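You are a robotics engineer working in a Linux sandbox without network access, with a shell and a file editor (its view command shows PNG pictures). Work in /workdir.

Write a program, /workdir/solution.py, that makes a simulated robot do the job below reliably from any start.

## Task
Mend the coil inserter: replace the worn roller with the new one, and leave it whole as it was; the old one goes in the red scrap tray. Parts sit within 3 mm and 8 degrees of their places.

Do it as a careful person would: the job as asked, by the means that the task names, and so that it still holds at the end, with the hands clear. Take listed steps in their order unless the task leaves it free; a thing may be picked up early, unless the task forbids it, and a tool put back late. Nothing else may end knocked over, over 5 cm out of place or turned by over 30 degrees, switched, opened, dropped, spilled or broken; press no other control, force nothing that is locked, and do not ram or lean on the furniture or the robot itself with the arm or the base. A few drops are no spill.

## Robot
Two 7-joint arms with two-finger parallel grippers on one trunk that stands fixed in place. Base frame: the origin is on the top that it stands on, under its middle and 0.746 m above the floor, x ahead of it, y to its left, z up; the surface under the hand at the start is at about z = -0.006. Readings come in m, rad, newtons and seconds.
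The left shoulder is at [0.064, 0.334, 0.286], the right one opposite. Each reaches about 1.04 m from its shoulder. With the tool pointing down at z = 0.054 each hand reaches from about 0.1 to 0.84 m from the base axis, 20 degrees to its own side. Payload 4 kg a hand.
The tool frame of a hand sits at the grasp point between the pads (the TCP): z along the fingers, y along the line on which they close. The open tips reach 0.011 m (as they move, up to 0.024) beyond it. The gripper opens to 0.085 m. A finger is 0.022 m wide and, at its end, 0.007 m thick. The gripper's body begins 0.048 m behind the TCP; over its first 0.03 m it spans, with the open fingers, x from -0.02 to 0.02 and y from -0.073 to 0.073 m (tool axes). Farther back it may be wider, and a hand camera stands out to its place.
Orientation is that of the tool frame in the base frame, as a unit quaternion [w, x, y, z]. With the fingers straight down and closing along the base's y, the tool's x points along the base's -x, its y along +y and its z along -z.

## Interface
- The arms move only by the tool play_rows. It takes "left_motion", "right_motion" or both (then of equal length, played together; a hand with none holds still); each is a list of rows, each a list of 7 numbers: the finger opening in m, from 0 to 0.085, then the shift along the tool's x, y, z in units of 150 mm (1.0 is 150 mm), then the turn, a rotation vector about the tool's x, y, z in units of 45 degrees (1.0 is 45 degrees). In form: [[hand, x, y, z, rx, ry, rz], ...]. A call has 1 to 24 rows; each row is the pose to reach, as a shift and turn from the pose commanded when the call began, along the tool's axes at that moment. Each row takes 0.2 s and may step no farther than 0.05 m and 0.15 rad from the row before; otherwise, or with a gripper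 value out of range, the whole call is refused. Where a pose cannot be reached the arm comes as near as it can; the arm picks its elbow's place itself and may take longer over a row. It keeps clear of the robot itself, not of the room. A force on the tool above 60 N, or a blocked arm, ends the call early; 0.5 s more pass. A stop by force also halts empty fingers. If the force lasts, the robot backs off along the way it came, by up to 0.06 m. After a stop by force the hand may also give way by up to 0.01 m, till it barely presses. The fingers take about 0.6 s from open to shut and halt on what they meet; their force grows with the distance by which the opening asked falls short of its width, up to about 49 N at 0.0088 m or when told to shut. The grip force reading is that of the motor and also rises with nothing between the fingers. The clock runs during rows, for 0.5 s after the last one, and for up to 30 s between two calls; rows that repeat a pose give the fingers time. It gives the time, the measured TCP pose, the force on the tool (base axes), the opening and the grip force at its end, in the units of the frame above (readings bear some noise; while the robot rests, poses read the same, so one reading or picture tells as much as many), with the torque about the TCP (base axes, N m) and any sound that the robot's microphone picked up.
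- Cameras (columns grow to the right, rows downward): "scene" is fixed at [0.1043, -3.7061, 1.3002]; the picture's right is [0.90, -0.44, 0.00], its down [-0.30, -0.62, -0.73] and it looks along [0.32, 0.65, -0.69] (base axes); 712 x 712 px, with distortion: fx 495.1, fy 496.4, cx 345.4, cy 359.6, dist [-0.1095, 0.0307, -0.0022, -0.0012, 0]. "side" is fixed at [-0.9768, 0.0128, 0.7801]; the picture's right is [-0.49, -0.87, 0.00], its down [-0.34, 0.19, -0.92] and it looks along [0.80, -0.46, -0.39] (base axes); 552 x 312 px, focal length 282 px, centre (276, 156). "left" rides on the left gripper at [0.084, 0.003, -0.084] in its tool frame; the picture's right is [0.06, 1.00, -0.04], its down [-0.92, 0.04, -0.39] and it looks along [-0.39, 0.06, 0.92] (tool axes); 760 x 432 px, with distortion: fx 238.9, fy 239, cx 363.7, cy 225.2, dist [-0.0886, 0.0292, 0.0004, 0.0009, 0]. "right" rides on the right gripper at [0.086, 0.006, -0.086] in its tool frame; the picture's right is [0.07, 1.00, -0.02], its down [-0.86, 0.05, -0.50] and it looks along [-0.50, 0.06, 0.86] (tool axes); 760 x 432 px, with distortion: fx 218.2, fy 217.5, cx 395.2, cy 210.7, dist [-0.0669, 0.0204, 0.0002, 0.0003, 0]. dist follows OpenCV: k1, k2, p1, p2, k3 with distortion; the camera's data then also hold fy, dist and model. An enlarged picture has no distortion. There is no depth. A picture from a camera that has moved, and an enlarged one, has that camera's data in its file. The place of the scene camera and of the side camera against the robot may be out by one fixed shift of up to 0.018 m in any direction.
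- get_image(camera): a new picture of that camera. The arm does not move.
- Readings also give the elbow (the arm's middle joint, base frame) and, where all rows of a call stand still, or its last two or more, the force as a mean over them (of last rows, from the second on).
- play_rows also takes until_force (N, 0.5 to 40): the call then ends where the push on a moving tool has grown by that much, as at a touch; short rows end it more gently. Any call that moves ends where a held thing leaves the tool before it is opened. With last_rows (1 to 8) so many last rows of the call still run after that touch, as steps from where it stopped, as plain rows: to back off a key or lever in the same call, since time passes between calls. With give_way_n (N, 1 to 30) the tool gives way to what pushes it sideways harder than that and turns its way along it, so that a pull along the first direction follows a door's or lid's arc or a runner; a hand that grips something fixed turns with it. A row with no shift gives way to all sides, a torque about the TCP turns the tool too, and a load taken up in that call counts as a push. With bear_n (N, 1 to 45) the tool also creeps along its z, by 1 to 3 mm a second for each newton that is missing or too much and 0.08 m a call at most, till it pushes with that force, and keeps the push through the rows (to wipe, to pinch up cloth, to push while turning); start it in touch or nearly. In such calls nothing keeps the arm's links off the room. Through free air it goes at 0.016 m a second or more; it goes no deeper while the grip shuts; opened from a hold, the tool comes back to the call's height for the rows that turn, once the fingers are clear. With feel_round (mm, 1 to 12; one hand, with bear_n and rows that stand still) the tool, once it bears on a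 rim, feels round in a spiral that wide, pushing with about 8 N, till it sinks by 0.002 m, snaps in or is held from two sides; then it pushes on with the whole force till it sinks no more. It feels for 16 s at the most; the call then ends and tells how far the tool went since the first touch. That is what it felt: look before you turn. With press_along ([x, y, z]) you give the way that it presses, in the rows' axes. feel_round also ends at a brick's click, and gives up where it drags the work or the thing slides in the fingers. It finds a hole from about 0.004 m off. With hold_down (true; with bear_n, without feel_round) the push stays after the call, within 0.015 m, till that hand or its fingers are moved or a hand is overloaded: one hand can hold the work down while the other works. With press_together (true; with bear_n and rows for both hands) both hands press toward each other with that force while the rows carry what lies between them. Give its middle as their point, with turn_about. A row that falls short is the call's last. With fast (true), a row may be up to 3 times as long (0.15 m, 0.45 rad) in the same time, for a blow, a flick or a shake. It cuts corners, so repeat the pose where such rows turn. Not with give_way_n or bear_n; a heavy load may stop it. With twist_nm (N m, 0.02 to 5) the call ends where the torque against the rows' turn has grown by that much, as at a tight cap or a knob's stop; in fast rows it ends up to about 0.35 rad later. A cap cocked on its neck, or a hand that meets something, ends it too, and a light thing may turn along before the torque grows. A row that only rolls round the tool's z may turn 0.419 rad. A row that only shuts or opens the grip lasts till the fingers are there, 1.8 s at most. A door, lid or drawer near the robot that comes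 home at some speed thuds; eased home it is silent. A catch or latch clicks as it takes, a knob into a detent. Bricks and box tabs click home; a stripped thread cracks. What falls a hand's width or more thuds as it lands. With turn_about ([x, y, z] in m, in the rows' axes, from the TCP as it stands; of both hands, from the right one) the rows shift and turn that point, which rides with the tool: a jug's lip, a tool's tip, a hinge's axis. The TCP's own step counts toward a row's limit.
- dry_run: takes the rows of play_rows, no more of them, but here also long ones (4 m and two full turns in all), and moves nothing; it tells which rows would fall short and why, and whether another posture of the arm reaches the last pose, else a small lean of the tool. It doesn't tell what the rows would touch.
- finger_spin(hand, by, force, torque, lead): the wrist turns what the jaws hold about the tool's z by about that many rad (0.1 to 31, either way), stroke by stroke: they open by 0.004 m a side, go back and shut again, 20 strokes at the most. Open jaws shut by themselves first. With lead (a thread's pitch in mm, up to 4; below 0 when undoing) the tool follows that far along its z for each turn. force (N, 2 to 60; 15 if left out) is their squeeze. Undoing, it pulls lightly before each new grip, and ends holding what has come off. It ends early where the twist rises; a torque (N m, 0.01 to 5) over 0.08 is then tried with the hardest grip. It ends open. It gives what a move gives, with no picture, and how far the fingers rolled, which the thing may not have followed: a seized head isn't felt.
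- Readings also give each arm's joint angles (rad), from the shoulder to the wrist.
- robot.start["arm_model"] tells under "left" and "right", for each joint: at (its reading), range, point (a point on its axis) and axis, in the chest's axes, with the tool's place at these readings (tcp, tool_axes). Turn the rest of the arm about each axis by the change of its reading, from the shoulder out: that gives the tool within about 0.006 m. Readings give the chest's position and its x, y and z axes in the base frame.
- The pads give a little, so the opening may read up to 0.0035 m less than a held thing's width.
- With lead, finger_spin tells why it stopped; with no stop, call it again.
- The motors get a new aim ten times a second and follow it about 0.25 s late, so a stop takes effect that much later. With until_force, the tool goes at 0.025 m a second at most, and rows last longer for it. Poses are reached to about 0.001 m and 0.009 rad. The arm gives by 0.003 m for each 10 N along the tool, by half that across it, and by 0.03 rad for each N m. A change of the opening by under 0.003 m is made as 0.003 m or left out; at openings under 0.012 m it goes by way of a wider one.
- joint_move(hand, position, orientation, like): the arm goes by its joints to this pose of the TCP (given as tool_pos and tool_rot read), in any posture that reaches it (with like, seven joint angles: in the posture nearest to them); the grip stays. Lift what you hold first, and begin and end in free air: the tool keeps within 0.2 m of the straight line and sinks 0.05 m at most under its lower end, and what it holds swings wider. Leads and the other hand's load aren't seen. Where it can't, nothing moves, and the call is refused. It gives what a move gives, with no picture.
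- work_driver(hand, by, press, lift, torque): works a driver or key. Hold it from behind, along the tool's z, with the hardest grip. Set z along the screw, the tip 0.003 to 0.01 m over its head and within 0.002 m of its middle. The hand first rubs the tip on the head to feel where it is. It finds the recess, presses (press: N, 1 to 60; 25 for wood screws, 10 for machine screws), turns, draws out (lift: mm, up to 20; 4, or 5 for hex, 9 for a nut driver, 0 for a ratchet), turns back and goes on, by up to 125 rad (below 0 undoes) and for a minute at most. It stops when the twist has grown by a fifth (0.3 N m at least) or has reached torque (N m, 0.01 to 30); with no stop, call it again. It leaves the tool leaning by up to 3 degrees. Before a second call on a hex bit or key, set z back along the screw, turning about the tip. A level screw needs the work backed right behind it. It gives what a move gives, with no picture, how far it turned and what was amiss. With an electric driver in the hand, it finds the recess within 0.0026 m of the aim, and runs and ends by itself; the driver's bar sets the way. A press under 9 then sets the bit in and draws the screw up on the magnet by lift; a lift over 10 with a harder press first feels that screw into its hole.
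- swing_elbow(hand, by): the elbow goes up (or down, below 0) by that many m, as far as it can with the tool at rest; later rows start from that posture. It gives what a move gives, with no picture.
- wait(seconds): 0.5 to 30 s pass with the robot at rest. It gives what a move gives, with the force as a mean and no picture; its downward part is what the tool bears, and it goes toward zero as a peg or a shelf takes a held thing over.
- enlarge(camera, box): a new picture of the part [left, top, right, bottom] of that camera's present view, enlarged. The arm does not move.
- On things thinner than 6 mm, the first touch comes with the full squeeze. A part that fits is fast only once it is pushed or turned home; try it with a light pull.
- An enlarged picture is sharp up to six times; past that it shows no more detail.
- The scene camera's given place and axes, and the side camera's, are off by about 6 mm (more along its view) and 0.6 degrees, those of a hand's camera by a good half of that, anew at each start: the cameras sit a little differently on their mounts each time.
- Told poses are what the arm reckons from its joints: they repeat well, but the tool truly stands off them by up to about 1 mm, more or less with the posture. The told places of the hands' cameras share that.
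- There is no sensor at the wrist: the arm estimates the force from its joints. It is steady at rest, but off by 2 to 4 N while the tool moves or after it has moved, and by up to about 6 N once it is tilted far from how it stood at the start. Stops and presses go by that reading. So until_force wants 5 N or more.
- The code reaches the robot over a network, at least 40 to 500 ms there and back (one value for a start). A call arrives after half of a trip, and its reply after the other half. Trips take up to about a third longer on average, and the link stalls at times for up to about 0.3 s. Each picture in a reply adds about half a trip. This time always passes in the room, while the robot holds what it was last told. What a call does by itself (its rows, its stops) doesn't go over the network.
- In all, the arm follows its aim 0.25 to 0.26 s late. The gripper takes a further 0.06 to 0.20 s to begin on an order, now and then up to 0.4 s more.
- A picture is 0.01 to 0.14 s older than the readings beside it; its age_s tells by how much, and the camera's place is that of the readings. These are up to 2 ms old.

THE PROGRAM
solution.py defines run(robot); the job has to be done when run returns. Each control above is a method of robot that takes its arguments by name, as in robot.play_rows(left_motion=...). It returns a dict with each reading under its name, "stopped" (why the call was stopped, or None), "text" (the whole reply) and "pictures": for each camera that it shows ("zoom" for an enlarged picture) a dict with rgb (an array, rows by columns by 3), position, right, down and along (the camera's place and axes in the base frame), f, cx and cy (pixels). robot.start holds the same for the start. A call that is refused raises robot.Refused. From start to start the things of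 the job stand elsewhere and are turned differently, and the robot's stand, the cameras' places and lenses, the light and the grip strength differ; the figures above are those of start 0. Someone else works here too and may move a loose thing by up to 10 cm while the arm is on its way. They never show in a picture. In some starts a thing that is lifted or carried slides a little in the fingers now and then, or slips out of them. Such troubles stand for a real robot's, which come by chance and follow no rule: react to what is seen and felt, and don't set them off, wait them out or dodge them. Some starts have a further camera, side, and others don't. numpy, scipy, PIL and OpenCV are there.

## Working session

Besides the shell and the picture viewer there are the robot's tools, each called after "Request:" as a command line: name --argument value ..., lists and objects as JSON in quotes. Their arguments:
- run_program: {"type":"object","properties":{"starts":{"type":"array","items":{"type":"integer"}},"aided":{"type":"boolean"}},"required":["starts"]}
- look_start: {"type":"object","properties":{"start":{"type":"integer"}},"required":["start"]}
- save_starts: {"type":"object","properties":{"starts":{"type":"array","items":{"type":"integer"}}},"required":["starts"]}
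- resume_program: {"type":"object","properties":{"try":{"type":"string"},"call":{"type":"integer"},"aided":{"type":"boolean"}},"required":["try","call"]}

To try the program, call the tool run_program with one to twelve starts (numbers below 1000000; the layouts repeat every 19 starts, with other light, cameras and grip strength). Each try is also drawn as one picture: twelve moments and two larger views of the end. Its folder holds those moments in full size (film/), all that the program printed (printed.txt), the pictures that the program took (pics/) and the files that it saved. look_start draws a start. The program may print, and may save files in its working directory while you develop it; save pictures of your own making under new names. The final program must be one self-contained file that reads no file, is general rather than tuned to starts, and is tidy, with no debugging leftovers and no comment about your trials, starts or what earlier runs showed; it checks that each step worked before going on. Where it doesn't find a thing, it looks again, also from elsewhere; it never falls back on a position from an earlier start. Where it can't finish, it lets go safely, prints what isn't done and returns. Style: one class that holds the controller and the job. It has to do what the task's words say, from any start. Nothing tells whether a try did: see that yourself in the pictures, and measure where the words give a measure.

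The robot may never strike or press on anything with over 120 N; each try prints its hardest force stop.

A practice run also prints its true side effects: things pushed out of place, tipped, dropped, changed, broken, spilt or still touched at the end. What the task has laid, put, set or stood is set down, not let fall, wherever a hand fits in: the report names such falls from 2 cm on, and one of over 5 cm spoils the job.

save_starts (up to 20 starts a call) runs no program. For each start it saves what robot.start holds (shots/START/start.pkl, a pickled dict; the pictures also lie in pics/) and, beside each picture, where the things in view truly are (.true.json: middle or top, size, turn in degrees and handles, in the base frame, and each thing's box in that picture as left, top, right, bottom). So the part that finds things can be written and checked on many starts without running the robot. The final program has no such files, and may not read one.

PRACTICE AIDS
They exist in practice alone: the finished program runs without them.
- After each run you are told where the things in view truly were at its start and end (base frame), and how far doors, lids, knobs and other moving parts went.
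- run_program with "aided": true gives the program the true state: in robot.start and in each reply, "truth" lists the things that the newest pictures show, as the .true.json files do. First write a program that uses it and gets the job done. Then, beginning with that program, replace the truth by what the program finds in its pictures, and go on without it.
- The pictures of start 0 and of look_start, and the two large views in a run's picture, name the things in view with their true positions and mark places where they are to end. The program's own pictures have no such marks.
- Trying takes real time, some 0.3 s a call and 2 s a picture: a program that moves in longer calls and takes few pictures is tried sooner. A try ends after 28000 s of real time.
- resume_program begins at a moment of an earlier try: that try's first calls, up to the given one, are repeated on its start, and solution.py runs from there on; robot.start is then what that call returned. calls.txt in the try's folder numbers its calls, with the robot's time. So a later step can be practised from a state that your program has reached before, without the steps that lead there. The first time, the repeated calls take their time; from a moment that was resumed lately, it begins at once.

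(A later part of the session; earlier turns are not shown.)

```bash
cd /workdir; cat dev/job.py | head -520
```

```text
class RollerChange:
    """Drives one arm at a time through the repair.

    A step that goes wrong raises RuntimeError and is tried again from a fresh look;
    LookupError means that the job can't go on. A part is astray while its place is unknown.
    """

    def __init__(self, robot):
        self.robot = robot
        self.state = robot.start
        self.arms = [self.make_arm(name) for name in ("left", "right")]
        self.sounds = []
        self.bumps = []
        self.bench = 0.0
        self.machine = None
        self.scale = 1.0
        self.load = None
        self.in_hand = None
        self.clips = [self.make_part("bearing clip", CLIP, seat, True, dullness,
                                     bar_score(0.038, 0.023, 0.006)) for seat in CLIP_SEATS]
        self.worn = self.make_part("worn roller", WORN_ROLLER, (0, 0, 0), True, darkness,
                                   groove_score)
        self.new = self.make_part("new roller", NEW_ROLLER, (0, 0, 0), False, orangeness,
                                  bar_score(0.155, 0.038, 0.006))
        self.tray = self.make_part("scrap tray", TRAY, None, False, redness,
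                                   bar_score(0.245, 0.095, 0.012))
        self.parts = (*self.clips, self.worn, self.new)
        self.heights = np.zeros((CHART_SIZE, CHART_SIZE), np.float32)
        self.chart()

    def make_arm(self, name):
        model, tool = self.state["arm_model"][name], self.tool(name)
        joints = np.array(model["point"] + [model["tcp"]])[[1, 3, 5, 7]]
        shoulder = joints[0] + self.state["chest position"]
        lens = camera_view(self.state["pictures"][name])
        lens.eye, lens.axes = apply(inv(tool), lens.eye), tool[:3, :3].T @ lens.axes
        return SimpleNamespace(name=name, shoulder=shoulder, side=np.sign(shoulder[1]),
                               links=norm(np.diff(joints, axis=0), axis=1), aim=tool,
                               opening=OPEN, lens=lens, camera_error=np.zeros(3), dead_ends=[])

    @staticmethod
    def make_part(name, shape, seat, seated, tint, detector):
        return SimpleNamespace(name=name, shape=shape, roller=shape[0][0] is DRUM, seat=seat,
                               seated=seated, astray=not seated, tint=tint, detector=detector,
                               pose=None, size=np.ones(3))

    # ------------------------------------------------------------------------ where things are

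    def reading(self, name):
        return self.state[f"{self.arm.name}_{name}"]

    def tool(self, name=None):
        name = name or self.arm.name
        turn = Rotation.from_quat(np.roll(self.state[name + "_tool_rot"], -1))
        return frame(self.state[name + "_tool_pos"], turn.as_rotvec())

    def seat(self, part):
        return self.machine @ frame(self.scale * np.array(part.seat))

    @staticmethod
    def solids(part, pose):
        return [apply(pose, solid * part.size) for solid, _ in part.shape]

    @staticmethod
    def ways_round(part, pose):
        """The pose and those in which the part fills the same space."""
        rolls = (0,) if part.shape is CLIP else np.radians((0, -12, 12, -24, 24))
        return [pose @ flip @ frame(turn=(roll, 0, 0))
                for flip in (frame(), HALF_TURN) for roll in rolls]

    @staticmethod
    def slides(part, pose):
        """The pose and, for a roller, others along its axis that look much the same."""
        shifts = (0, -0.018, 0.018, -0.036, 0.036, -0.054, 0.054) if part.roller else (0,)
        return [pose @ frame((shift, 0, 0)) for shift in shifts]

    def above_bench(self, part, pose):
        return np.concatenate(self.solids(part, pose))[:, 2].min() - self.bench

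    def on_bench(self, part, pose):
        return raised(pose, -self.above_bench(part, pose))

    def in_tray(self, part):
        points = np.concatenate(self.solids(part, inv(self.tray.pose) @ part.pose))
        within = np.abs(points[:, :2]) < (TRAY_SIZE * self.tray.size)[:2] / 2
        return within.all() and part.pose[2, 3] - self.bench < TRAY_FLOOR + 0.024

    def in_machine(self, part, pose):
        """Whether the part would reach into the inserter's body at that pose."""
        core = np.linspace(0, 0.6 * part.shape[0][0][::5] * part.size, 3).reshape(-1, 3)
        core = apply(inv(self.machine) @ pose, core) / self.scale
        return any(((core > box.min(0)) & (core < box.max(0))).all(1).any() for box in BODY)

    def chart(self, handled=None):
        """Map how high the known things stand, all but the part that is being handled."""
        solids = [block((0.11, 0.11, 0), (*foot[:2], 0.3))
                  for foot in [np.zeros(2)] + [arm.shoulder for arm in self.arms]] + self.bumps
        if self.machine is not None:
            solids += [apply(self.machine, solid) for solid in BACKDROP]
            solids += [apply(self.machine, solid * self.scale) for solid in BODY + BEARINGS]
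            solids += [solid for part in self.parts if part is not handled and not part.astray
                       for solid in self.solids(part, part.pose)]
        if not self.tray.astray:
            solids += [apply(self.tray.pose, wall * self.tray.size) for wall in TRAY_WALLS]
        self.heights[:] = self.bench
        for solid in sorted(solids, key=lambda points: points[:, 2].max()):
            cv2.fillConvexPoly(self.heights, cv2.convexHull(chart_cells(solid)), solid[:, 2].max())

    def ground(self, points):
        """The charted height under each point."""
        columns, rows = np.clip(chart_cells(points), 0, CHART_SIZE - 1).T
        return self.heights[rows, columns]

    def intrusion(self, pose, opening):
        """How deep the hand would reach into the charted things."""
        points = apply(pose, hand_points(opening))
        return max(0, (self.ground(points) - points[:, 2]).max())

    # ------------------------------------------------------------------------ reach

    @staticmethod
    def posture(arm, pose):
        """With the elbow up: the wrist's distance, the elbow's place and the wrist's angles."""
        upper, fore, hand = arm.links
        wrist = pose[:3, 3] - hand * pose[:3, 2] - arm.shoulder
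        reach, azimuth = norm(wrist), np.arctan2(wrist[1], wrist[0])
        bend = np.arccos(np.clip((reach ** 2 - upper ** 2 - fore ** 2) / (2 * upper * fore), -1, 1))
        lean = np.arccos(wrist[2] / reach) - np.arctan2(np.sin(bend), upper / fore + np.cos(bend))
        upper_arm, forearm = Rotation.from_euler(
            "ZY", ((azimuth, lean), (azimuth, lean + bend))).as_matrix()
        x, y, z = forearm[:, 2] @ pose[:3, :3]
        return SimpleNamespace(reach=reach, elbow=arm.shoulder + upper * upper_arm[:, 2],
                               flex=np.arccos(np.clip(z, -1, 1)), twist=np.arctan2(-y, x))

    def strain(self, arm, pose, opening=0.045):
        """How awkward a tool pose is for an arm; infinite if it is out of the question."""
        cost = np.arccos(np.clip(-pose[2, 2], -1, 1))
        if cost > np.radians(66):
            return np.inf
        for stop in (pose, raised(pose, max(0, self.bench + CLEAR_HEIGHT - pose[2, 3]))):
            posture = self.posture(arm, stop)
            room = min(posture.reach - WRIST_REACH[0], WRIST_REACH[1] - posture.reach)
            if room < 0.01 or posture.flex > 1.95 or abs(posture.twist) > 2.6:
                return np.inf
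            cost += 8 * max(0, 0.04 - room) + 0.4 * max(0, abs(posture.twist) - 2)
        cost += 2 * sum(distance(pose, end) < 0.03 and angle(pose, end) < 0.2
                        for end in arm.dead_ends)
        other = self.arms[arm is self.arms[0]]
        hand = apply(pose, [(0, 0, -0.1), (0, 0, -0.2), (0, 0, -arm.links[2])])
        intrusion = self.intrusion(pose, opening)
        if intrusion > 0.004 or norm((hand - other.shoulder)[:, :2], axis=1).min() < 0.14:
            return np.inf
        cost += 100 * intrusion
        turn = abs(posture.twist - self.posture(arm, arm.aim).twist)
        return cost + (0.02 * turn if arm is self.arm else 0.1)

    def easiest(self, poses, arms, limit=np.inf, opening=0.045):
        """The arm and the pose, of those given, with the least strain."""
        options = [(arm, pose) for arm in arms for pose in poses]
        costs = [self.strain(*option, opening) for option in options]
        return options[np.argmin(costs)] if min(costs, default=np.inf) < limit else None

    def effort(self, arm, part, in_hand, goal):
        """How awkward it is to bring a part to a goal. For a clip, any but upright is a detour."""
        tilt = np.arccos(np.clip(goal[2, 2], -1, 1)) if part.shape is CLIP else 0
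        return (self.strain(arm, goal @ inv(in_hand)) + 3 * (tilt > 0.1) + tilt
                + distance(part.pose, goal) + 0.05 * angle(part.pose, goal))

    # ------------------------------------------------------------------------ moving

    def above(self, pose, height):
        """The pose that much higher. Empty fingers come and go square to their closing line."""
        up = np.array((0, 0, 1)) if self.load else facing(pose[:3, 1], (0, 0, 1))[:, 0]
        return frame(up * height / up[2]) @ pose

    def drive(self, poses, until_force=None):
        """Play the poses, one a row. Tells whether a touch from below ended the move."""
        arm = self.arm
        options = {"until_force": until_force} if until_force else {}
        for first in range(0, len(poses), 24):
            steps = [inv(arm.aim) @ pose for pose in poses[first:first + 24]]
            rows = [np.r_[arm.opening, step[:3, 3] / 0.15,
                          Rotation.from_matrix(step[:3, :3]).as_rotvec() / (np.pi / 4)].tolist()
                    for step in steps]
            self.state = self.robot.play_rows(**{arm.name + "_motion": rows}, **options)
            self.sounds.append(str(self.state.get("heard", "")))
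            arm.aim, stopped = arm.aim @ steps[-1], self.state["stopped"] or ""
            touched = "as was asked" in stopped
            if stopped:
                arm.aim = self.above(arm.aim, self.tool()[2, 3] - arm.aim[2, 3])
                if not touched or distance(arm.aim, self.tool()) > 0.003:
                    arm.aim = self.tool()
            if self.load and (self.reading("gripper_width") < 0.005 or "left the tool" in stopped):
                self.lose_load()
            if touched:
                return True
            if stopped:
                raise RuntimeError(stopped)
        return False

    def lose_load(self):
        part, self.load = self.load, None
        part.pose, part.seated, part.astray = self.tool() @ self.in_hand, False, True
        raise RuntimeError(f"the {part.name} has slipped out of the fingers")

    def fingers(self, opening):
        self.arm.opening = min(float(opening), OPEN)
        self.drive([self.arm.aim])

    def rise(self, height, step=0.03, until_force=None):
        heights = np.linspace(0, height, int(np.ceil(abs(height) / step)) + 1)[1:]
        return self.drive([self.above(self.arm.aim, one) for one in heights], until_force)

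    def within_reach(self, pose):
        """The pose, moved level toward or away from the shoulder as far as the arm needs it."""
        arm, pose = self.arm, pose.copy()
        tool = pose[:2, 3] - arm.shoulder[:2]
        pose[:2, 3] += tool * max(0, np.interp(pose[2, 3], (0.18, 0.3), (0, 0.21)) / norm(tool) - 1)
        wrist = pose[:3, 3] - arm.links[2] * pose[:3, 2] - arm.shoulder
        limits = np.sqrt(np.maximum(np.square(WRIST_REACH) - wrist[2] ** 2, 0))
        pose[:2, 3] += wrist[:2] * (np.clip(norm(wrist[:2]), *limits) / norm(wrist[:2]) - 1)
        return pose

    def passing_height(self, pose):
        """How high the tool has to pass there. A load is carried no higher than it needs."""
        if not self.load:
            return self.bench + CLEAR_HEIGHT
        load = np.concatenate(self.solids(self.load, frame()))[::3]
        load = load * np.c_[np.resize((1, 0.8, 1, 0.6, 1, 0.4, 0.2), len(load)), np.ones((len(load), 2))]
        points = apply(pose, np.r_[hand_points(0.04), apply(self.in_hand, load)])
        around = list(itertools.product((-0.014, 0, 0.014), (-0.014, 0, 0.014), (0,)))
        points = (points[:, None] + around).reshape(-1, 3)
        tops = np.maximum(self.ground(points), self.bench + CLUTTER_HEIGHT)
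        return min(pose[2, 3] + (tops + 0.012 - points[:, 2]).max(), self.bench + CLEAR_HEIGHT)

    def route(self, goal):
        """Rows that go up, across and down to the goal, turning the way the wrist allows."""
        arm, ways = self.arm, []
        twists = (arm.side * self.reading("joint angles")[6], self.posture(arm, goal).twist)
        for pose, twist in zip((arm.aim, goal), twists):
            x, y, _ = pose[:3, 3] - arm.shoulder
            angles, expected = hand_angles(pose), np.arctan2(y, x) + np.pi - twist
            angles[0] += 2 * np.pi * np.round((expected - angles[0]) / (2 * np.pi))
            ways.append(np.r_[pose[:3, 3], angles])
        length = norm((ways[1] - ways[0])[:2]) + 0.1 * norm((ways[1] - ways[0])[3:])
        if length > 0.04:
            across = np.linspace(*ways, int(length / 0.01))
            heights = np.maximum(across[:, 2], [self.passing_height(hand_pose(way[:3], *way[3:]))
                                                for way in across])
            steps = np.arange(len(across))
            across[:, 2] = (heights - 0.01 * np.abs(steps - steps[:, None])).max(axis=1)
            ways[1:1] = across
        poses = [self.within_reach(hand_pose(way[:3], *way[3:]))
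                 for start, end in zip(ways, ways[1:])
                 for way in np.linspace(start, end, int(norm((end - start)[:3]) / 0.003) + 6)]
        rows = [arm.aim]
        for last, pose in zip(poses, poses[1:]):
            if distance(pose, rows[-1]) > (0.022 if self.load else 0.035) \
                    or angle(pose, rows[-1]) > 0.14:
                rows.append(last)
        return rows[1:] + poses[-1:]

    def travel(self, goal):
        """Go to a pose through free air, keeping the elbow up and so away from the wall."""
        arm, rows = self.arm, self.route(goal)
        for first in range(0, len(rows), 24):
            self.drive(rows[first:first + 24])
            if distance(arm.aim, self.tool()) > 0.003:
                self.drive([arm.aim] * 2)
            if distance(arm.aim, self.tool()) > 0.006 or angle(arm.aim, self.tool()) > 0.04:
                arm.aim = self.tool()
                arm.dead_ends.append(goal)
                raise RuntimeError("the arm fell short of its goal")
            if norm(self.reading("elbow") - self.posture(arm, arm.aim).elbow) > 0.1:
                self.state = self.robot.swing_elbow(hand=arm.name, by=0.2)

    def lower(self, goal, beyond):
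        """Feel down toward the goal and a little beyond; tells how far above it the tool ends."""
        for force in (TOUCH, TOUCH + 3):
            top = self.arm.aim[2, 3] - goal[2, 3]
            heights = np.r_[np.arange(top, 0.006, -0.005)[1:],
                            np.arange(min(top, 0.006), -beyond, -0.0015), -beyond, -beyond]
            touched = self.drive([self.above(goal, height) for height in heights], force)
            gap = self.tool()[2, 3] - goal[2, 3]
            if not touched or gap < 0.002:
                break
        return gap

    def stand_by(self):
        """Fold the arm up by its shoulder, as far to its own side as the wall leaves room."""
        arm, spot = self.arm, None
        for azimuth in arm.side * np.radians(range(-20, 71, 10)):
            trial = arm.shoulder + 0.225 * np.array((np.cos(azimuth), np.sin(azimuth), 0))
            if spot is not None and (self.machine is None
                                     or apply(inv(self.machine), trial)[1] > WALL_LINE - 0.1):
                break
            spot, yaw = trial, azimuth + arm.side * np.pi / 2
        self.travel(hand_pose((*spot[:2], self.bench + SURVEY_HEIGHT), yaw))

    def switch_to(self, arm):
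        if arm is not self.arm:
            self.stand_by()
            self.arm = arm

    # ------------------------------------------------------------------------ looking

    def zoom_box(self, solids, margin):
        """The part of the hand's picture that shows the solids, if it is worth enlarging."""
        lens = self.arm.lens
        points = apply(inv(self.tool()), np.concatenate(solids)) - self.arm.camera_error
        pixels = project(lens, points)
        border = margin * lens.focal / np.median((points - lens.eye) @ lens.axes[:, 2])
        low = np.maximum(pixels.min(axis=0) - border, 0)
        high = np.minimum(pixels.max(axis=0) + border, lens.extent)
        if (high - low > 20).all() and (high - low < 0.75 * lens.extent).all():
            return [int(side) for side in (*low, *high)]
        return None

    def look(self, solids=None, margin=0.015):
        """A view from the working hand, enlarged to the given solids where that shows more."""
        name, tool = self.arm.name, self.tool()
        box = solids and self.zoom_box(solids, margin)
        if box:
            view = camera_view(self.robot.enlarge(camera=name, box=box)["pictures"]["zoom"])
        else:
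            view = camera_view(self.robot.get_image(camera=name)["pictures"][name])
        view.eye += tool[:3, :3] @ self.arm.camera_error
        view.covers = [apply(tool, one) for one in gripper_solids(self.reading("gripper_width"))]
        if self.load:
            view.covers += self.solids(self.load, tool @ self.in_hand)
        return view

    def hover(self, point, height, last_eye=None):
        """Bring a hand camera to where it sees the point, from another side than last_eye did.

        Tells whether there is such a place.
        """
        def anew(pose):
            rays = np.array((apply(pose, self.arm.lens.eye), last_eye)) - point
            return rays[0] @ rays[1] < 0.96 * norm(rays, axis=1).prod()

        blinkered = self.load and self.load.shape is not CLIP
        for height, aside in itertools.product((height, SURVEY_HEIGHT), (0, 0.5)[bool(blinkered):]):
            poses = [hand_pose((*point[:2], self.bench + height), yaw)
                     @ frame((0, side * (height + 0.08), 0))
                     for yaw in np.arange(12) * np.pi / 6 for side in {-aside, aside}]
            choice = self.easiest([pose for pose in poses if last_eye is None or anew(pose)],
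                                  [self.arm] if self.load else self.arms, 0.8)
            if choice:
                self.switch_to(choice[0])
                if not self.load:
                    self.arm.opening = OPEN
                self.travel(choice[1])
                return True
        return False

    def calibrate_camera(self):
        """Measure how far the camera sits off its told place, from the open fingers' pads."""
        shape = pad_shape(self.reading("gripper_width"))
        results = []
        for shift in ((0, 0, 0), (0.025, 0.025, 0.02), (0, -0.05, 0), (-0.025, 0.025, -0.02)):
            if any(shift):
                self.travel(frame(shift) @ self.arm.aim)
            tool = self.tool()
            view = self.look([apply(tool, solid) for solid, _ in shape], 0.01)
            view.covers = []
            found = fit([view], shape, tool, np.ones(3), (0.011,) * 3, (0, 0, 0))
            results.append((found.support, (inv(found.pose) @ tool)[:3, 3]))
            if found.support > 0.75:
                break
        support, error = max(results, key=lambda result: result[0])
        if support > 0.45:
            self.arm.camera_error = error

    # ------------------------------------------------------------------------ the inserter

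    def machine_shape(self):
        shape = list(VENTS)
        for clip in self.clips:
            if clip.seated:
                shape.append((CAP + clip.seat, "dark"))
            else:
                shape += [(prong + clip.seat, "any") for prong in PRONGS]
        return shape

    def place_machine(self, pose):
        self.machine = pose
        for part in self.parts:
            part.size = np.full(3, self.scale)
            if part.seated:
                part.pose = self.seat(part)

    def spot_machine(self):
        """Seek the vents below the hand, and confirm the inserter from a second place."""
        shape, views = self.machine_shape(), [self.look()]
        vents = np.concatenate([solid for solid, _ in VENTS]).mean(axis=0)
        centre = (*self.tool()[:2, 3], self.bench + AXLE_HEIGHT + vents[2])
        fits = [fit(views, shape, pose @ flip @ frame(-vents), np.ones(3),
                    (0.018, 0.01, 0), (0, 0, 0.09), [(0.11,) * 3])
                for _, pose in scan(views[0], centre, 0.4, darkness, vent_score, 3)
                for flip in (frame(), HALF_TURN)]
        found = fullest(fits)
        if found is None or found.support < 0.45:
            return None
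        self.travel(frame((-0.03, -0.09, 0)) @ self.arm.aim)
        views.append(self.look([apply(found.pose, solid) for solid, _ in shape], 0.03))
        ray = found.pose[:3, 3] - views[0].eye
        fits = [fit(views, shape, frame(ray * extra) @ found.pose, found.size * (1 + extra),
                    (0.004, 0.004, 0.01), (0, 0, 0.02), [(0.03,) * 3])
                for extra in (-0.035, 0, 0.035)]
        found = max(fits, key=lambda one: one.support)
        return found if found.support > GOOD_FIT else None

    def find_machine(self):
        """Locate the inserter from high up, then measure its pose and scale from two near views."""
        for x, y in ((0.32, -0.06), (0.32, -0.2), (0.4, -0.02), (0.34, -0.36), (0.24, -0.04)):
            self.travel(hand_pose((x, y, SURVEY_HEIGHT), -np.pi / 2))
            found = self.spot_machine()
            if found is None:
                continue
            shape, views = self.machine_shape(), []
            solids = [apply(found.pose, solid * found.size) for solid, _ in shape]
            for along in (0.06, -0.06):
                place = apply(found.pose, (along, 0, 0.12))
                self.travel(hand_pose(place, heading(found.pose) - np.pi / 2))
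                views.append(self.look(solids))
            found = fit(views, shape, found.pose, found.size,
                        (0.012, 0.008, 0.01), (0, 0, 0.03), [(0.03,) * 3])
            if found.support > GOOD_FIT:
                self.scale = found.size[0]
                self.bench = found.pose[2, 3] - AXLE_HEIGHT * self.scale
                self.place_machine(found.pose)
                self.chart()
                return
        raise LookupError("the coil inserter is nowhere to be seen")

    def sight_machine(self):
        """Measure the inserter again as this hand sees it from here, so that its errors cancel."""
        shape = self.machine_shape()
        view = self.look([apply(self.machine, solid * self.scale) for solid, _ in shape])
        found = fit([view], shape, self.machine, np.full(3, self.scale),
                    (0.004, 0.004, 0.004), (0, 0, 0.02))
        if found.support > GOOD_FIT and found.visible > 0.25:
            self.place_machine(found.pose)

    # ------------------------------------------------------------------------ loose things

    def settled(self, part, pose, eye):
        """The pose seen from the eye, laid level and on the bench where it very nearly is."""
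        reach = np.ptp(np.concatenate(self.solids(part, frame())), axis=0) / 2
        up = np.where(np.abs(pose[2, :3]) * reach < 0.002, 0, pose[2, :3])
        pose = pose @ frame(turn=np.cross(up / norm(up), pose[2, :3]))
        gap = self.above_bench(part, pose)
        if -0.012 < gap < 0.003:
            pose[:3, 3] = sighted_at(eye, pose[:3, 3], pose[2, 3] - gap)
        return pose

    def fit_part(self, part, view, pose, shift, turn, axes):
        """Fit as much of a part as its seat leaves in sight; the worn roller's grooves count too."""
        shape = part.shape[:1] if part.seated else part.shape
        found = fit([view], shape, pose, part.size, shift, turn, axes=axes)
        if part is self.worn:
            found.support = np.sqrt(found.support * grooved(view, found.pose, part.size))
        return found

    def match(self, part, view, pose, play, depth):
        """Fit a loose part that lies within play of the pose, and within depth along the sight."""
        if part is self.tray:
            grow = 0.12 if part.pose is None else 0.04
            return fit([view], TRAY, pose, part.size, (2 * play, play, 0), (0, 0, 10 * play),
                       [(grow, 0, 0), (0, grow, 0)])
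        tilt = 10 * depth
        found = self.fit_part(part, view, pose, (1.5 * play, play, depth),
                              (0, tilt, 0.1) if part.roller else (tilt, tilt, 0.2),
                              facing(pose[:3, 3] - view.eye, pose[:3, 0]))
        found.pose = self.settled(part, found.pose, view.eye)
        if self.in_machine(part, found.pose) or not -0.001 < self.above_bench(part, found.pose) < 0.11:
            found.support = 0.0
        return found

    def on_sight_line(self, view, spot, heights):
        return [sighted_at(view.eye, spot[:3, 3], self.bench + height) for height in heights]

    def leads(self, part, view, centre):
        """Poses at which the view suggests the part, the likeliest first."""
        radius = view.eye[2] - self.bench
        heights = (0.025, 0.065, 0.1) if part.roller else (0.016,)
        spots = [(score, spot) for height in heights for score, spot in
                 scan(view, (*centre[:2], self.bench + height), radius, part.tint, part.detector, 24)
                 if apply(inv(self.machine), spot[:3, 3])[1] < WALL_LINE - 0.07]
        if part.shape is CLIP:
            spots = [clip_guesses(view, self.on_sight_line(view, spot, (0.012, 0.06)), self.scale)[0]
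                     for _, spot in spots]
        leads = []
        for _, spot in sorted(spots, key=lambda lead: -lead[0]):
            if not any(in_line(view.eye, spot, lead) for lead in leads):
                leads.append(spot)
        return leads[:5]

    def examine(self, part, view, spot):
        """Fits of the part to what the view shows at a spot, the best first."""
        if part.shape is CLIP:
            centres = self.on_sight_line(view, spot, (0.01, 0.025, 0.05, 0.075, 0.1))
            fits = [self.match(part, view, pose, 0.002, 0.016)
                    for _, pose in clip_guesses(view, centres, self.scale)]
        elif part.roller:
            centres = self.on_sight_line(view, spot, (0.025, 0.055, 0.085))
            fits = [self.match(part, view, pose, 0.012, 0.02)
                    for pose in roller_guesses(view, centres, spot[:3, 0])]
        else:
            fits = [self.match(part, view, self.on_bench(part, spot), 0.012, 0)]
        return sorted((one for one in fits if one.visible > 0.5), key=lambda one: -one.support)

    def sightings(self, part, point):
        """Look for the part around a point: for each thing that could be it, the good fits."""
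        twins = [clip.pose for clip in self.clips
                 if part.shape is CLIP and clip is not part and not clip.astray]
        sightings = []
        for spot in self.leads(part, self.look(), point):
```

```bash
cd /workdir; sed -n '520,930p' dev/job.py
```

```text
        for spot in self.leads(part, self.look(), point):
            view = self.look(self.solids(part, spot), 0.025)
            fits = self.examine(part, view, spot)[:10]
            if fits and fits[0].support > FOUND_FIT \
                    and not any(in_line(view.eye, fits[0].pose, twin) for twin in twins):
                sightings.append(fits)
                if fits[0].support > SURE_FIT:
                    break
        return sorted(sightings, key=lambda fits: -fits[0].support)

    def locate(self, part):
        """Find a part that is astray. What looks like it has to do so from a second side, too."""
        if not part.astray:
            return
        places = [(apply(self.machine, (x, y, 0)), SURVEY_HEIGHT) for x, y in
                  ((0, -0.08), (0.22, -0.05), (-0.22, -0.08), (0, -0.22), (0, 0.1), (-0.4, -0.05),
                   (0.35, 0.02), (-0.2, 0.06), (-0.2, -0.22), (0.15, 0.04))]
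        if part.pose is not None:
            places[:0] = [(part.pose[:3, 3], height) for height in (SEARCH_HEIGHT, SURVEY_HEIGHT)]
        eye = None
        for point, height in places:
            if not self.hover(point, height, eye):
                continue
            eye = apply(self.tool(), self.arm.lens.eye)
            for fits in self.sightings(part, point):
                height = SURVEY_HEIGHT if part is self.tray else SEARCH_HEIGHT
                if not self.hover(fits[0].pose[:3, 3], height, eye):
                    continue
                view = self.look(self.solids(part, fits[0].pose), 0.03)
                found = max((self.match(part, view, one.pose, 0.008, 0.012) for one in fits),
                            key=lambda one: one.support)
                if found.support > FOUND_FIT and found.visible > 0.6:
                    part.pose, part.size, part.astray = found.pose, found.size, False
                    return
        raise LookupError(f"the {part.name} is nowhere to be seen")

    def sight(self, part):
        """Measure a part from close by; it has to be where it was last seen."""
        view = self.look(self.solids(part, part.pose))
        found = fullest(self.match(part, view, pose, 0.006, 0.005)
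                        for pose in self.slides(part, part.pose))
        if found.support < GOOD_FIT:
            part.astray, part.seated = True, False
            raise RuntimeError(f"the {part.name} is not where it was")
        part.pose = found.pose

    def sight_load(self):
        """Measure how the held part lies between the fingers; tells whether it was made out."""
        part, tool = self.load, self.tool()
        view = self.look(self.solids(part, tool @ self.in_hand), 0.02)
        view.covers = view.covers[:1]
        shift, axes = (0.012, 0.001, 0.01), tool[:3, :3]
        found = fullest(self.fit_part(part, view, pose, shift, (0, 0.03, 0), axes)
                        for pose in self.slides(part, tool @ self.in_hand))
        turned = self.fit_part(part, view, found.pose, shift, (0, 0.25, 0), axes)
        if turned.support > found.support + 0.06:
            found = turned
        if found.support > GOOD_FIT:
            self.in_hand = inv(tool) @ found.pose
        return found.support > GOOD_FIT

    def free_spots(self, clip):
        """Bare places within reach on the bench in front of the inserter, roomy and near first."""
        centre = apply(self.machine, (0, -0.11, -AXLE_HEIGHT * self.scale))
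        self.chart(clip)
        self.hover(centre, SEARCH_HEIGHT)
        image, valid, grid = plan_view(self.look(), centre, 0.3)
        shade = np.log(image)
        colour = shade - shade.mean(axis=2, keepdims=True)
        bare = valid & (self.ground(grid.reshape(-1, 3)).reshape(valid.shape) < self.bench + 0.001)
        middle = bare & (norm(grid - centre, axis=2) < 0.15)
        if not middle.any():
            return []
        bare &= norm(colour - np.median(colour[middle], axis=0), axis=2) < 0.13
        bare &= cv2.morphologyEx(shade.mean(axis=2), cv2.MORPH_GRADIENT, np.ones((3, 3))) < 0.25
        room = cv2.distanceTransform(np.pad(bare, 1).astype(np.uint8), cv2.DIST_L2, 5)
        room, grid = room[1:-1:10, 1:-1:10] * PLAN_STEP, grid[::10, ::10]
        merit = np.minimum(room, 0.06) - 0.1 * norm(grid - clip.pose[:3, 3], axis=2)
        spots = grid[room > 0.035][np.argsort(-merit[room > 0.035])]
        reachable = (spot for spot in spots if self.easiest(
            [hand_pose(spot + (0, 0, 0.04), yaw) for yaw in (0, 2.1, 4.2)], self.arms, 0.3))
        return list(itertools.islice(reachable, 8))

    # ------------------------------------------------------------------------ handling

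    def grip_lines(self, part):
        """The lines on which the fingers can close on the part, each with its width there."""
        if part.shape is CLIP:
            return [(part.pose[:3, axis], np.ptp(CAP[:, axis]) * self.scale) for axis in (0, 1)]
        level = square_frame(part.pose[:3, 3], part.pose[:3, 0], (0, 0, 1))
        return [((level @ frame(turn=(roll, 0, 0)))[:3, 1], 2 * ROLLER_RADIUS * self.scale)
                for roll in np.radians(range(-36, 37, 12))]

    def place_fingers(self, part, pose, width):
        """Where a hand, turned as in the pose, has most room on the part; also its drawback."""
        pose = pose @ frame((0, 0, (0.008 if part.roller else 0.0045) - fingertip(width)))
        pads = np.concatenate([solid for solid, _ in pad_shape(width + FINGER_PLAY)])
        floor = self.bench + self.above_bench(part, part.pose)
        short = max(0, floor + 0.003 - apply(pose, pads)[:, 2].min()) / -pose[2, 2]
        options = []
        for along, aside, back in itertools.product(
                (0, -0.02, 0.02, -0.04, 0.04) if part.roller else (0,), (0, -0.005, 0.005),
                (0, 0.004) if part.roller else (0,)):
            grasp = frame(along * part.pose[:3, 0]) @ pose @ frame((0, aside, -max(short, back)))
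            drawback = 6 * abs(along) + 30 * abs(aside) + 50 * back + 0.6 * (width < 0.02)
            options.append((drawback + 100 * self.intrusion(grasp, width + FINGER_PLAY),
                            drawback, grasp))
        return min(options, key=lambda option: option[0])[1:]

    def grasps(self, part):
        """Ways to take the part by two opposite sides: cost, arm, tool pose and width."""
        for (line, width), side, pitch in itertools.product(
                self.grip_lines(part), (1, -1), np.radians(range(-64, 65, 8))):
            x, y, z = side * line
            pose = hand_pose(part.pose[:3, 3], np.arctan2(-x, y), np.arctan2(z, np.hypot(x, y)), pitch)
            if pose[2, 2] < -0.4 and not (part.roller and abs(pose[:3, 2] @ part.pose[:3, 0]) > 0.43):
                drawback, grasp = self.place_fingers(part, pose, width)
                for arm in self.arms:
                    yield drawback + self.strain(arm, grasp, width + FINGER_PLAY), arm, grasp, width

    def plan_grasp(self, part, goals):
        """The arm, grasp and width with which the part is easiest to bring to one of the goals."""
        self.chart(part)
        least, best = np.inf, None
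        for cost, arm, grasp, width in sorted(self.grasps(part), key=lambda option: option[0]):
            if cost >= least:
                break
            in_hand = inv(grasp) @ part.pose
            cost += min((self.effort(arm, part, in_hand, goal) for goal in goals), default=np.inf)
            if cost < least:
                least, best = cost, (arm, grasp, width)
        return best

    def drag_clear(self, part):
        """Put the fingertips on top of a part that is hemmed in, and drag it to the free side."""
        points = np.linspace(part.pose[:3, 3], self.solids(part, part.pose)[0], 4).reshape(-1, 3)
        shifts = [0.025 * np.array((np.cos(way), np.sin(way), 0))
                  for way in heading(self.machine) + np.arange(8) * np.pi / 4]
        shift = min(shifts, key=lambda one: sum(self.ground(points + share * one).sum()
                                                for share in (0.5, 1, 1.5)))
        opening = 0.016 if part.roller else 0.0
        top = part.pose[2, 3] + ROLLER_RADIUS if part.roller else points[:, 2].max()
        poses = [hand_pose((*part.pose[:2, 3], top), heading(part.pose) + yaw, 0, pitch)
                 @ frame((0, 0, -fingertip(opening))) for pitch in (0, -0.2, 0.2)
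                 for yaw in np.radians(range(0, 360, 180 if part.roller else 30))]
        choice = self.easiest(poses, self.arms, opening=opening)
        if choice is None:
            raise LookupError(f"the {part.name} is out of reach")
        arm, pose = choice
        self.switch_to(arm)
        arm.opening = opening
        self.travel(raised(pose, 0.02))
        self.lower(pose, 0.01)
        part.astray = True
        self.drive([frame(shift * k / 6) @ self.arm.aim for k in range(1, 7)])

    def take(self, part, goals):
        """Pick the part up so that it can go to one of the goals, unless it is in the hand."""
        if self.load:
            return
        plan = self.plan_grasp(part, goals)
        if plan is None:
            self.bumps.clear()
            if not part.seated:
                self.drag_clear(part)
            raise RuntimeError(f"the fingers had no room at the {part.name}")
        arm, grasp, width = plan
        in_hand = inv(grasp) @ part.pose
        self.switch_to(arm)
        arm.opening = width + FINGER_PLAY
        self.travel(self.above(grasp, 0.08))
        if part.seated:
            self.sight_machine()
        else:
            self.sight(part)
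        self.close_on(part, part.pose @ inv(in_hand), width)
        lowest = self.tool()[2, 3]
        if part.seated:
            self.rise(0.036, 0.004)
        else:
            self.rise(0.024, 0.005, LIFT)
        if self.tool()[2, 3] < lowest + 0.015:
            raise RuntimeError(f"the {part.name} doesn't come free")
        part.seated = False
        self.bumps.clear()

    def close_on(self, part, grasp, width):
        """Lower the fingers round the part, shut them and make sure of what they hold."""
        self.travel(self.above(grasp, 0.035))
        if self.lower(grasp, 0) > 0.003:
            tips = [solid[:8] for solid in gripper_solids(width + FINGER_PLAY)[1::2]]
            self.bumps += [apply(self.tool(), tip) for tip in tips]
            raise RuntimeError(f"something is in the way of the {part.name}")
        self.fingers(0)
        self.load, self.in_hand = part, inv(grasp) @ part.pose
        self.in_hand[1, 3] = 0
        if not (-0.0045 < self.reading("gripper_width") - width < 0.003
                and (part.seated or self.sight_load())):
            self.load, part.astray = None, not part.seated
            self.fingers(width + FINGER_PLAY)
            raise RuntimeError(f"the fingers missed the {part.name}")

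    def release(self):
        """Open the fingers a little and lift them off the part."""
        part, self.load = self.load, None
        part.pose = self.tool() @ self.in_hand
        self.fingers(self.reading("gripper_width") + 0.008)
        self.rise(0.03, 0.01)
        self.arm.opening = 0.06
        self.rise(0.05)

    def carry(self, goals, height):
        """Bring the held part above the goal that is easiest to reach; returns its number."""
        costs = [self.effort(self.arm, self.load, self.in_hand, goal) for goal in goals]
        if min(costs, default=np.inf) == np.inf:
            raise RuntimeError(f"the {self.load.name} can't be brought to its place")
        choice = np.argmin(costs)
        self.travel(raised(goals[choice] @ inv(self.in_hand), height))
        return choice

    def bring_down(self, goal, height, slack):
        """Line the held part up at that height above the goal and lower it till it rests there."""
        self.sight_load()
        pose = goal @ inv(self.in_hand)
        self.travel(raised(pose, height))
        if abs(self.lower(pose, slack + 0.003)) > slack:
            raise RuntimeError(f"the {self.load.name} doesn't come to rest where it should")

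    def put_back(self):
        """Set the held part down where it was taken from."""
        part = self.load
        self.sight_load()
        pose = part.pose @ inv(self.in_hand)
        self.travel(raised(pose, 0.04))
        self.lower(pose, 0.02)
        self.release()

    def insert(self, part, height):
        """Take a part and lower it into its seat, lining both up from just above it."""
        self.take(part, self.ways_round(part, self.seat(part)))
        choice = self.carry(self.ways_round(part, self.seat(part)), height + 0.03)
        self.sight_machine()
        self.sounds.clear()
        self.bring_down(self.ways_round(part, self.seat(part))[choice], height, 0.004)

    def snapped(self):
        heard = " ".join(self.sounds)
        return max(heard.rfind("snap"), heard.rfind("click")) > heard.rfind("pop")

    def press_home(self):
        """Push the held clip down harder and harder till it snaps in."""
        lowest = self.arm.aim[2, 3] - 0.04
        while (not self.snapped() and self.reading("wrist_force")[2] < HARDEST_PUSH
               and self.arm.aim[2, 3] > lowest):
            self.rise(-np.interp(self.reading("wrist_force")[2], (15, 45), (0.004, 0.002)))
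        self.rise(self.tool()[2, 3] - 0.001 - self.arm.aim[2, 3], 0.005)
        if not self.snapped():
            raise RuntimeError("the clip doesn't snap in")

    def check_seated(self, part):
        """Look at a part that was let go in its seat."""
        part.pose, part.seated = self.seat(part), True
        self.sight(part)
        if distance(part.pose, self.seat(part)) > 0.006:
            raise RuntimeError(f"the {part.name} sits off its place")

    # ------------------------------------------------------------------------ steps

    def get_ready(self):
        for arm in self.arms:
            self.arm = arm
            self.stand_by()
            self.calibrate_camera()

    def find_loose_things(self):
        for arm in self.arms:
            self.switch_to(arm)
        self.locate(self.new)
        self.locate(self.tray)

    def clip_places(self, clip):
        """Poses on the bare bench from which a clip is easy to take up, or to turn further up."""
        places = []
        for spot, yaw, rest in itertools.product(
                self.free_spots(clip), np.arange(8) * np.pi / 4, CLIP_RESTS):
            place = frame(spot, (0, 0, heading(self.machine) + yaw))
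            grasp = raised(place, 0.02) @ frame(turn=np.minimum(rest / 2, np.pi / 4)) @ FINGERS_DOWN
            grasp = grasp @ frame((0, 0, -0.02))
            if self.easiest([grasp, grasp @ HALF_TURN], self.arms, 1.2):
                places.append(self.on_bench(clip, place @ frame(turn=rest)))
        return places

    def stand_clip(self, clip):
        """Stand a clip on its tongue on the bench; a fallen one is turned up in stages."""
        for _ in range(4):
            self.locate(clip)
            if not (self.load or clip.pose[2, 2] < 0.99 or self.in_tray(clip)
                    or self.above_bench(clip, clip.pose) > 0.003):
                return
            goals = self.clip_places(clip)
            self.take(clip, goals)
            goal = goals[self.carry(goals, 0.035)]
            self.bring_down(goal, 0.025, 0.008)
            self.release()
            clip.pose = goal
            self.sight(clip)
        raise RuntimeError("the clip doesn't stay upright")

    def pull_clip(self, clip):
        """Take a clip off. One that falls in beside the roller waits till the roller is out."""
        self.locate(clip)
        if self.load or not DECK_HEIGHT < clip.pose[2, 3] - self.bench < AXLE_HEIGHT:
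            self.stand_clip(clip)

    def tray_goals(self):
        middle = raised(self.on_bench(self.worn, self.tray.pose), TRAY_FLOOR)
        return self.ways_round(self.worn, middle)

    def scrap_worn_roller(self):
        self.tray.astray |= self.worn.astray
        self.locate(self.worn)
        self.locate(self.tray)
        if self.load or not self.in_tray(self.worn):
            self.take(self.worn, self.tray_goals())
            choice = self.carry(self.tray_goals(), 0.04)
            self.sight(self.tray)
            self.bring_down(self.tray_goals()[choice], 0.04, 0.006)
            self.release()
        self.hover(self.tray.pose[:3, 3], SEARCH_HEIGHT)
        self.sight(self.tray)
        self.sight(self.worn)
        if not self.in_tray(self.worn):
            raise RuntimeError("the worn roller doesn't lie in the tray")

    def fit_new_roller(self):
        self.locate(self.new)
        self.insert(self.new, 0.04)
        self.release()
        self.check_seated(self.new)

    def refit_clip(self, clip):
        if not self.load or clip.pose[2, 2] < 0.99:
            self.stand_clip(clip)
        self.insert(clip, 0.018)
        self.press_home()
        self.release()
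        self.check_seated(clip)

    def back_off(self):
        """Lift the hand after a setback. A load that is caught on something is left there."""
        self.arm.aim = self.tool()
        height = max(0.001, self.passing_height(self.arm.aim) - self.arm.aim[2, 3])
        if not self.load:
            self.rise(height, 0.01)
        elif self.rise(height, 0.005, LIFT):
            self.release()

    def persist(self, step, *parts):
        """Do a step, and again after a setback; a grip that keeps failing is taken anew."""
        for attempt in range(TRIES):
            try:
                if attempt:
                    self.back_off()
                if self.load and attempt % 3 == 0:
                    self.put_back()
                return step(*parts)
            except (RuntimeError, self.robot.Refused) as setback:
                print(f"Trying again: {setback}")
        raise LookupError("it went wrong too often")

    def withdraw(self):
        """Set down whatever is still held and bring the hand clear."""
        try:
            self.persist(self.stand_by)
        except LookupError:
            print("Not done: drawing the hand back.")

    def run(self):
        first, second = self.clips
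        steps = [("check the cameras", self.get_ready),
                 ("find the inserter", self.find_machine),
                 ("find the new roller and the tray", self.find_loose_things),
                 ("pull the first clip", self.pull_clip, first),
                 ("pull the second clip", self.pull_clip, second),
                 ("lay the worn roller in the scrap tray", self.scrap_worn_roller),
                 ("have the first clip ready", self.stand_clip, first),
                 ("have the second clip ready", self.stand_clip, second),
                 ("fit the new roller", self.fit_new_roller),
                 ("refit the first clip", self.refit_clip, first),
                 ("refit the second clip", self.refit_clip, second)]
        try:
            while steps:
                self.persist(*steps[0][1:])
                del steps[0]
            print("The new roller is in, both clips are home and the worn roller is in the tray.")
        except LookupError as reason:
            print(f"Stopped: {reason}. Not done:", "; ".join(step[0] for step in steps))
        self.withdraw()


def run(robot):
    RollerChange(robot).run()
```

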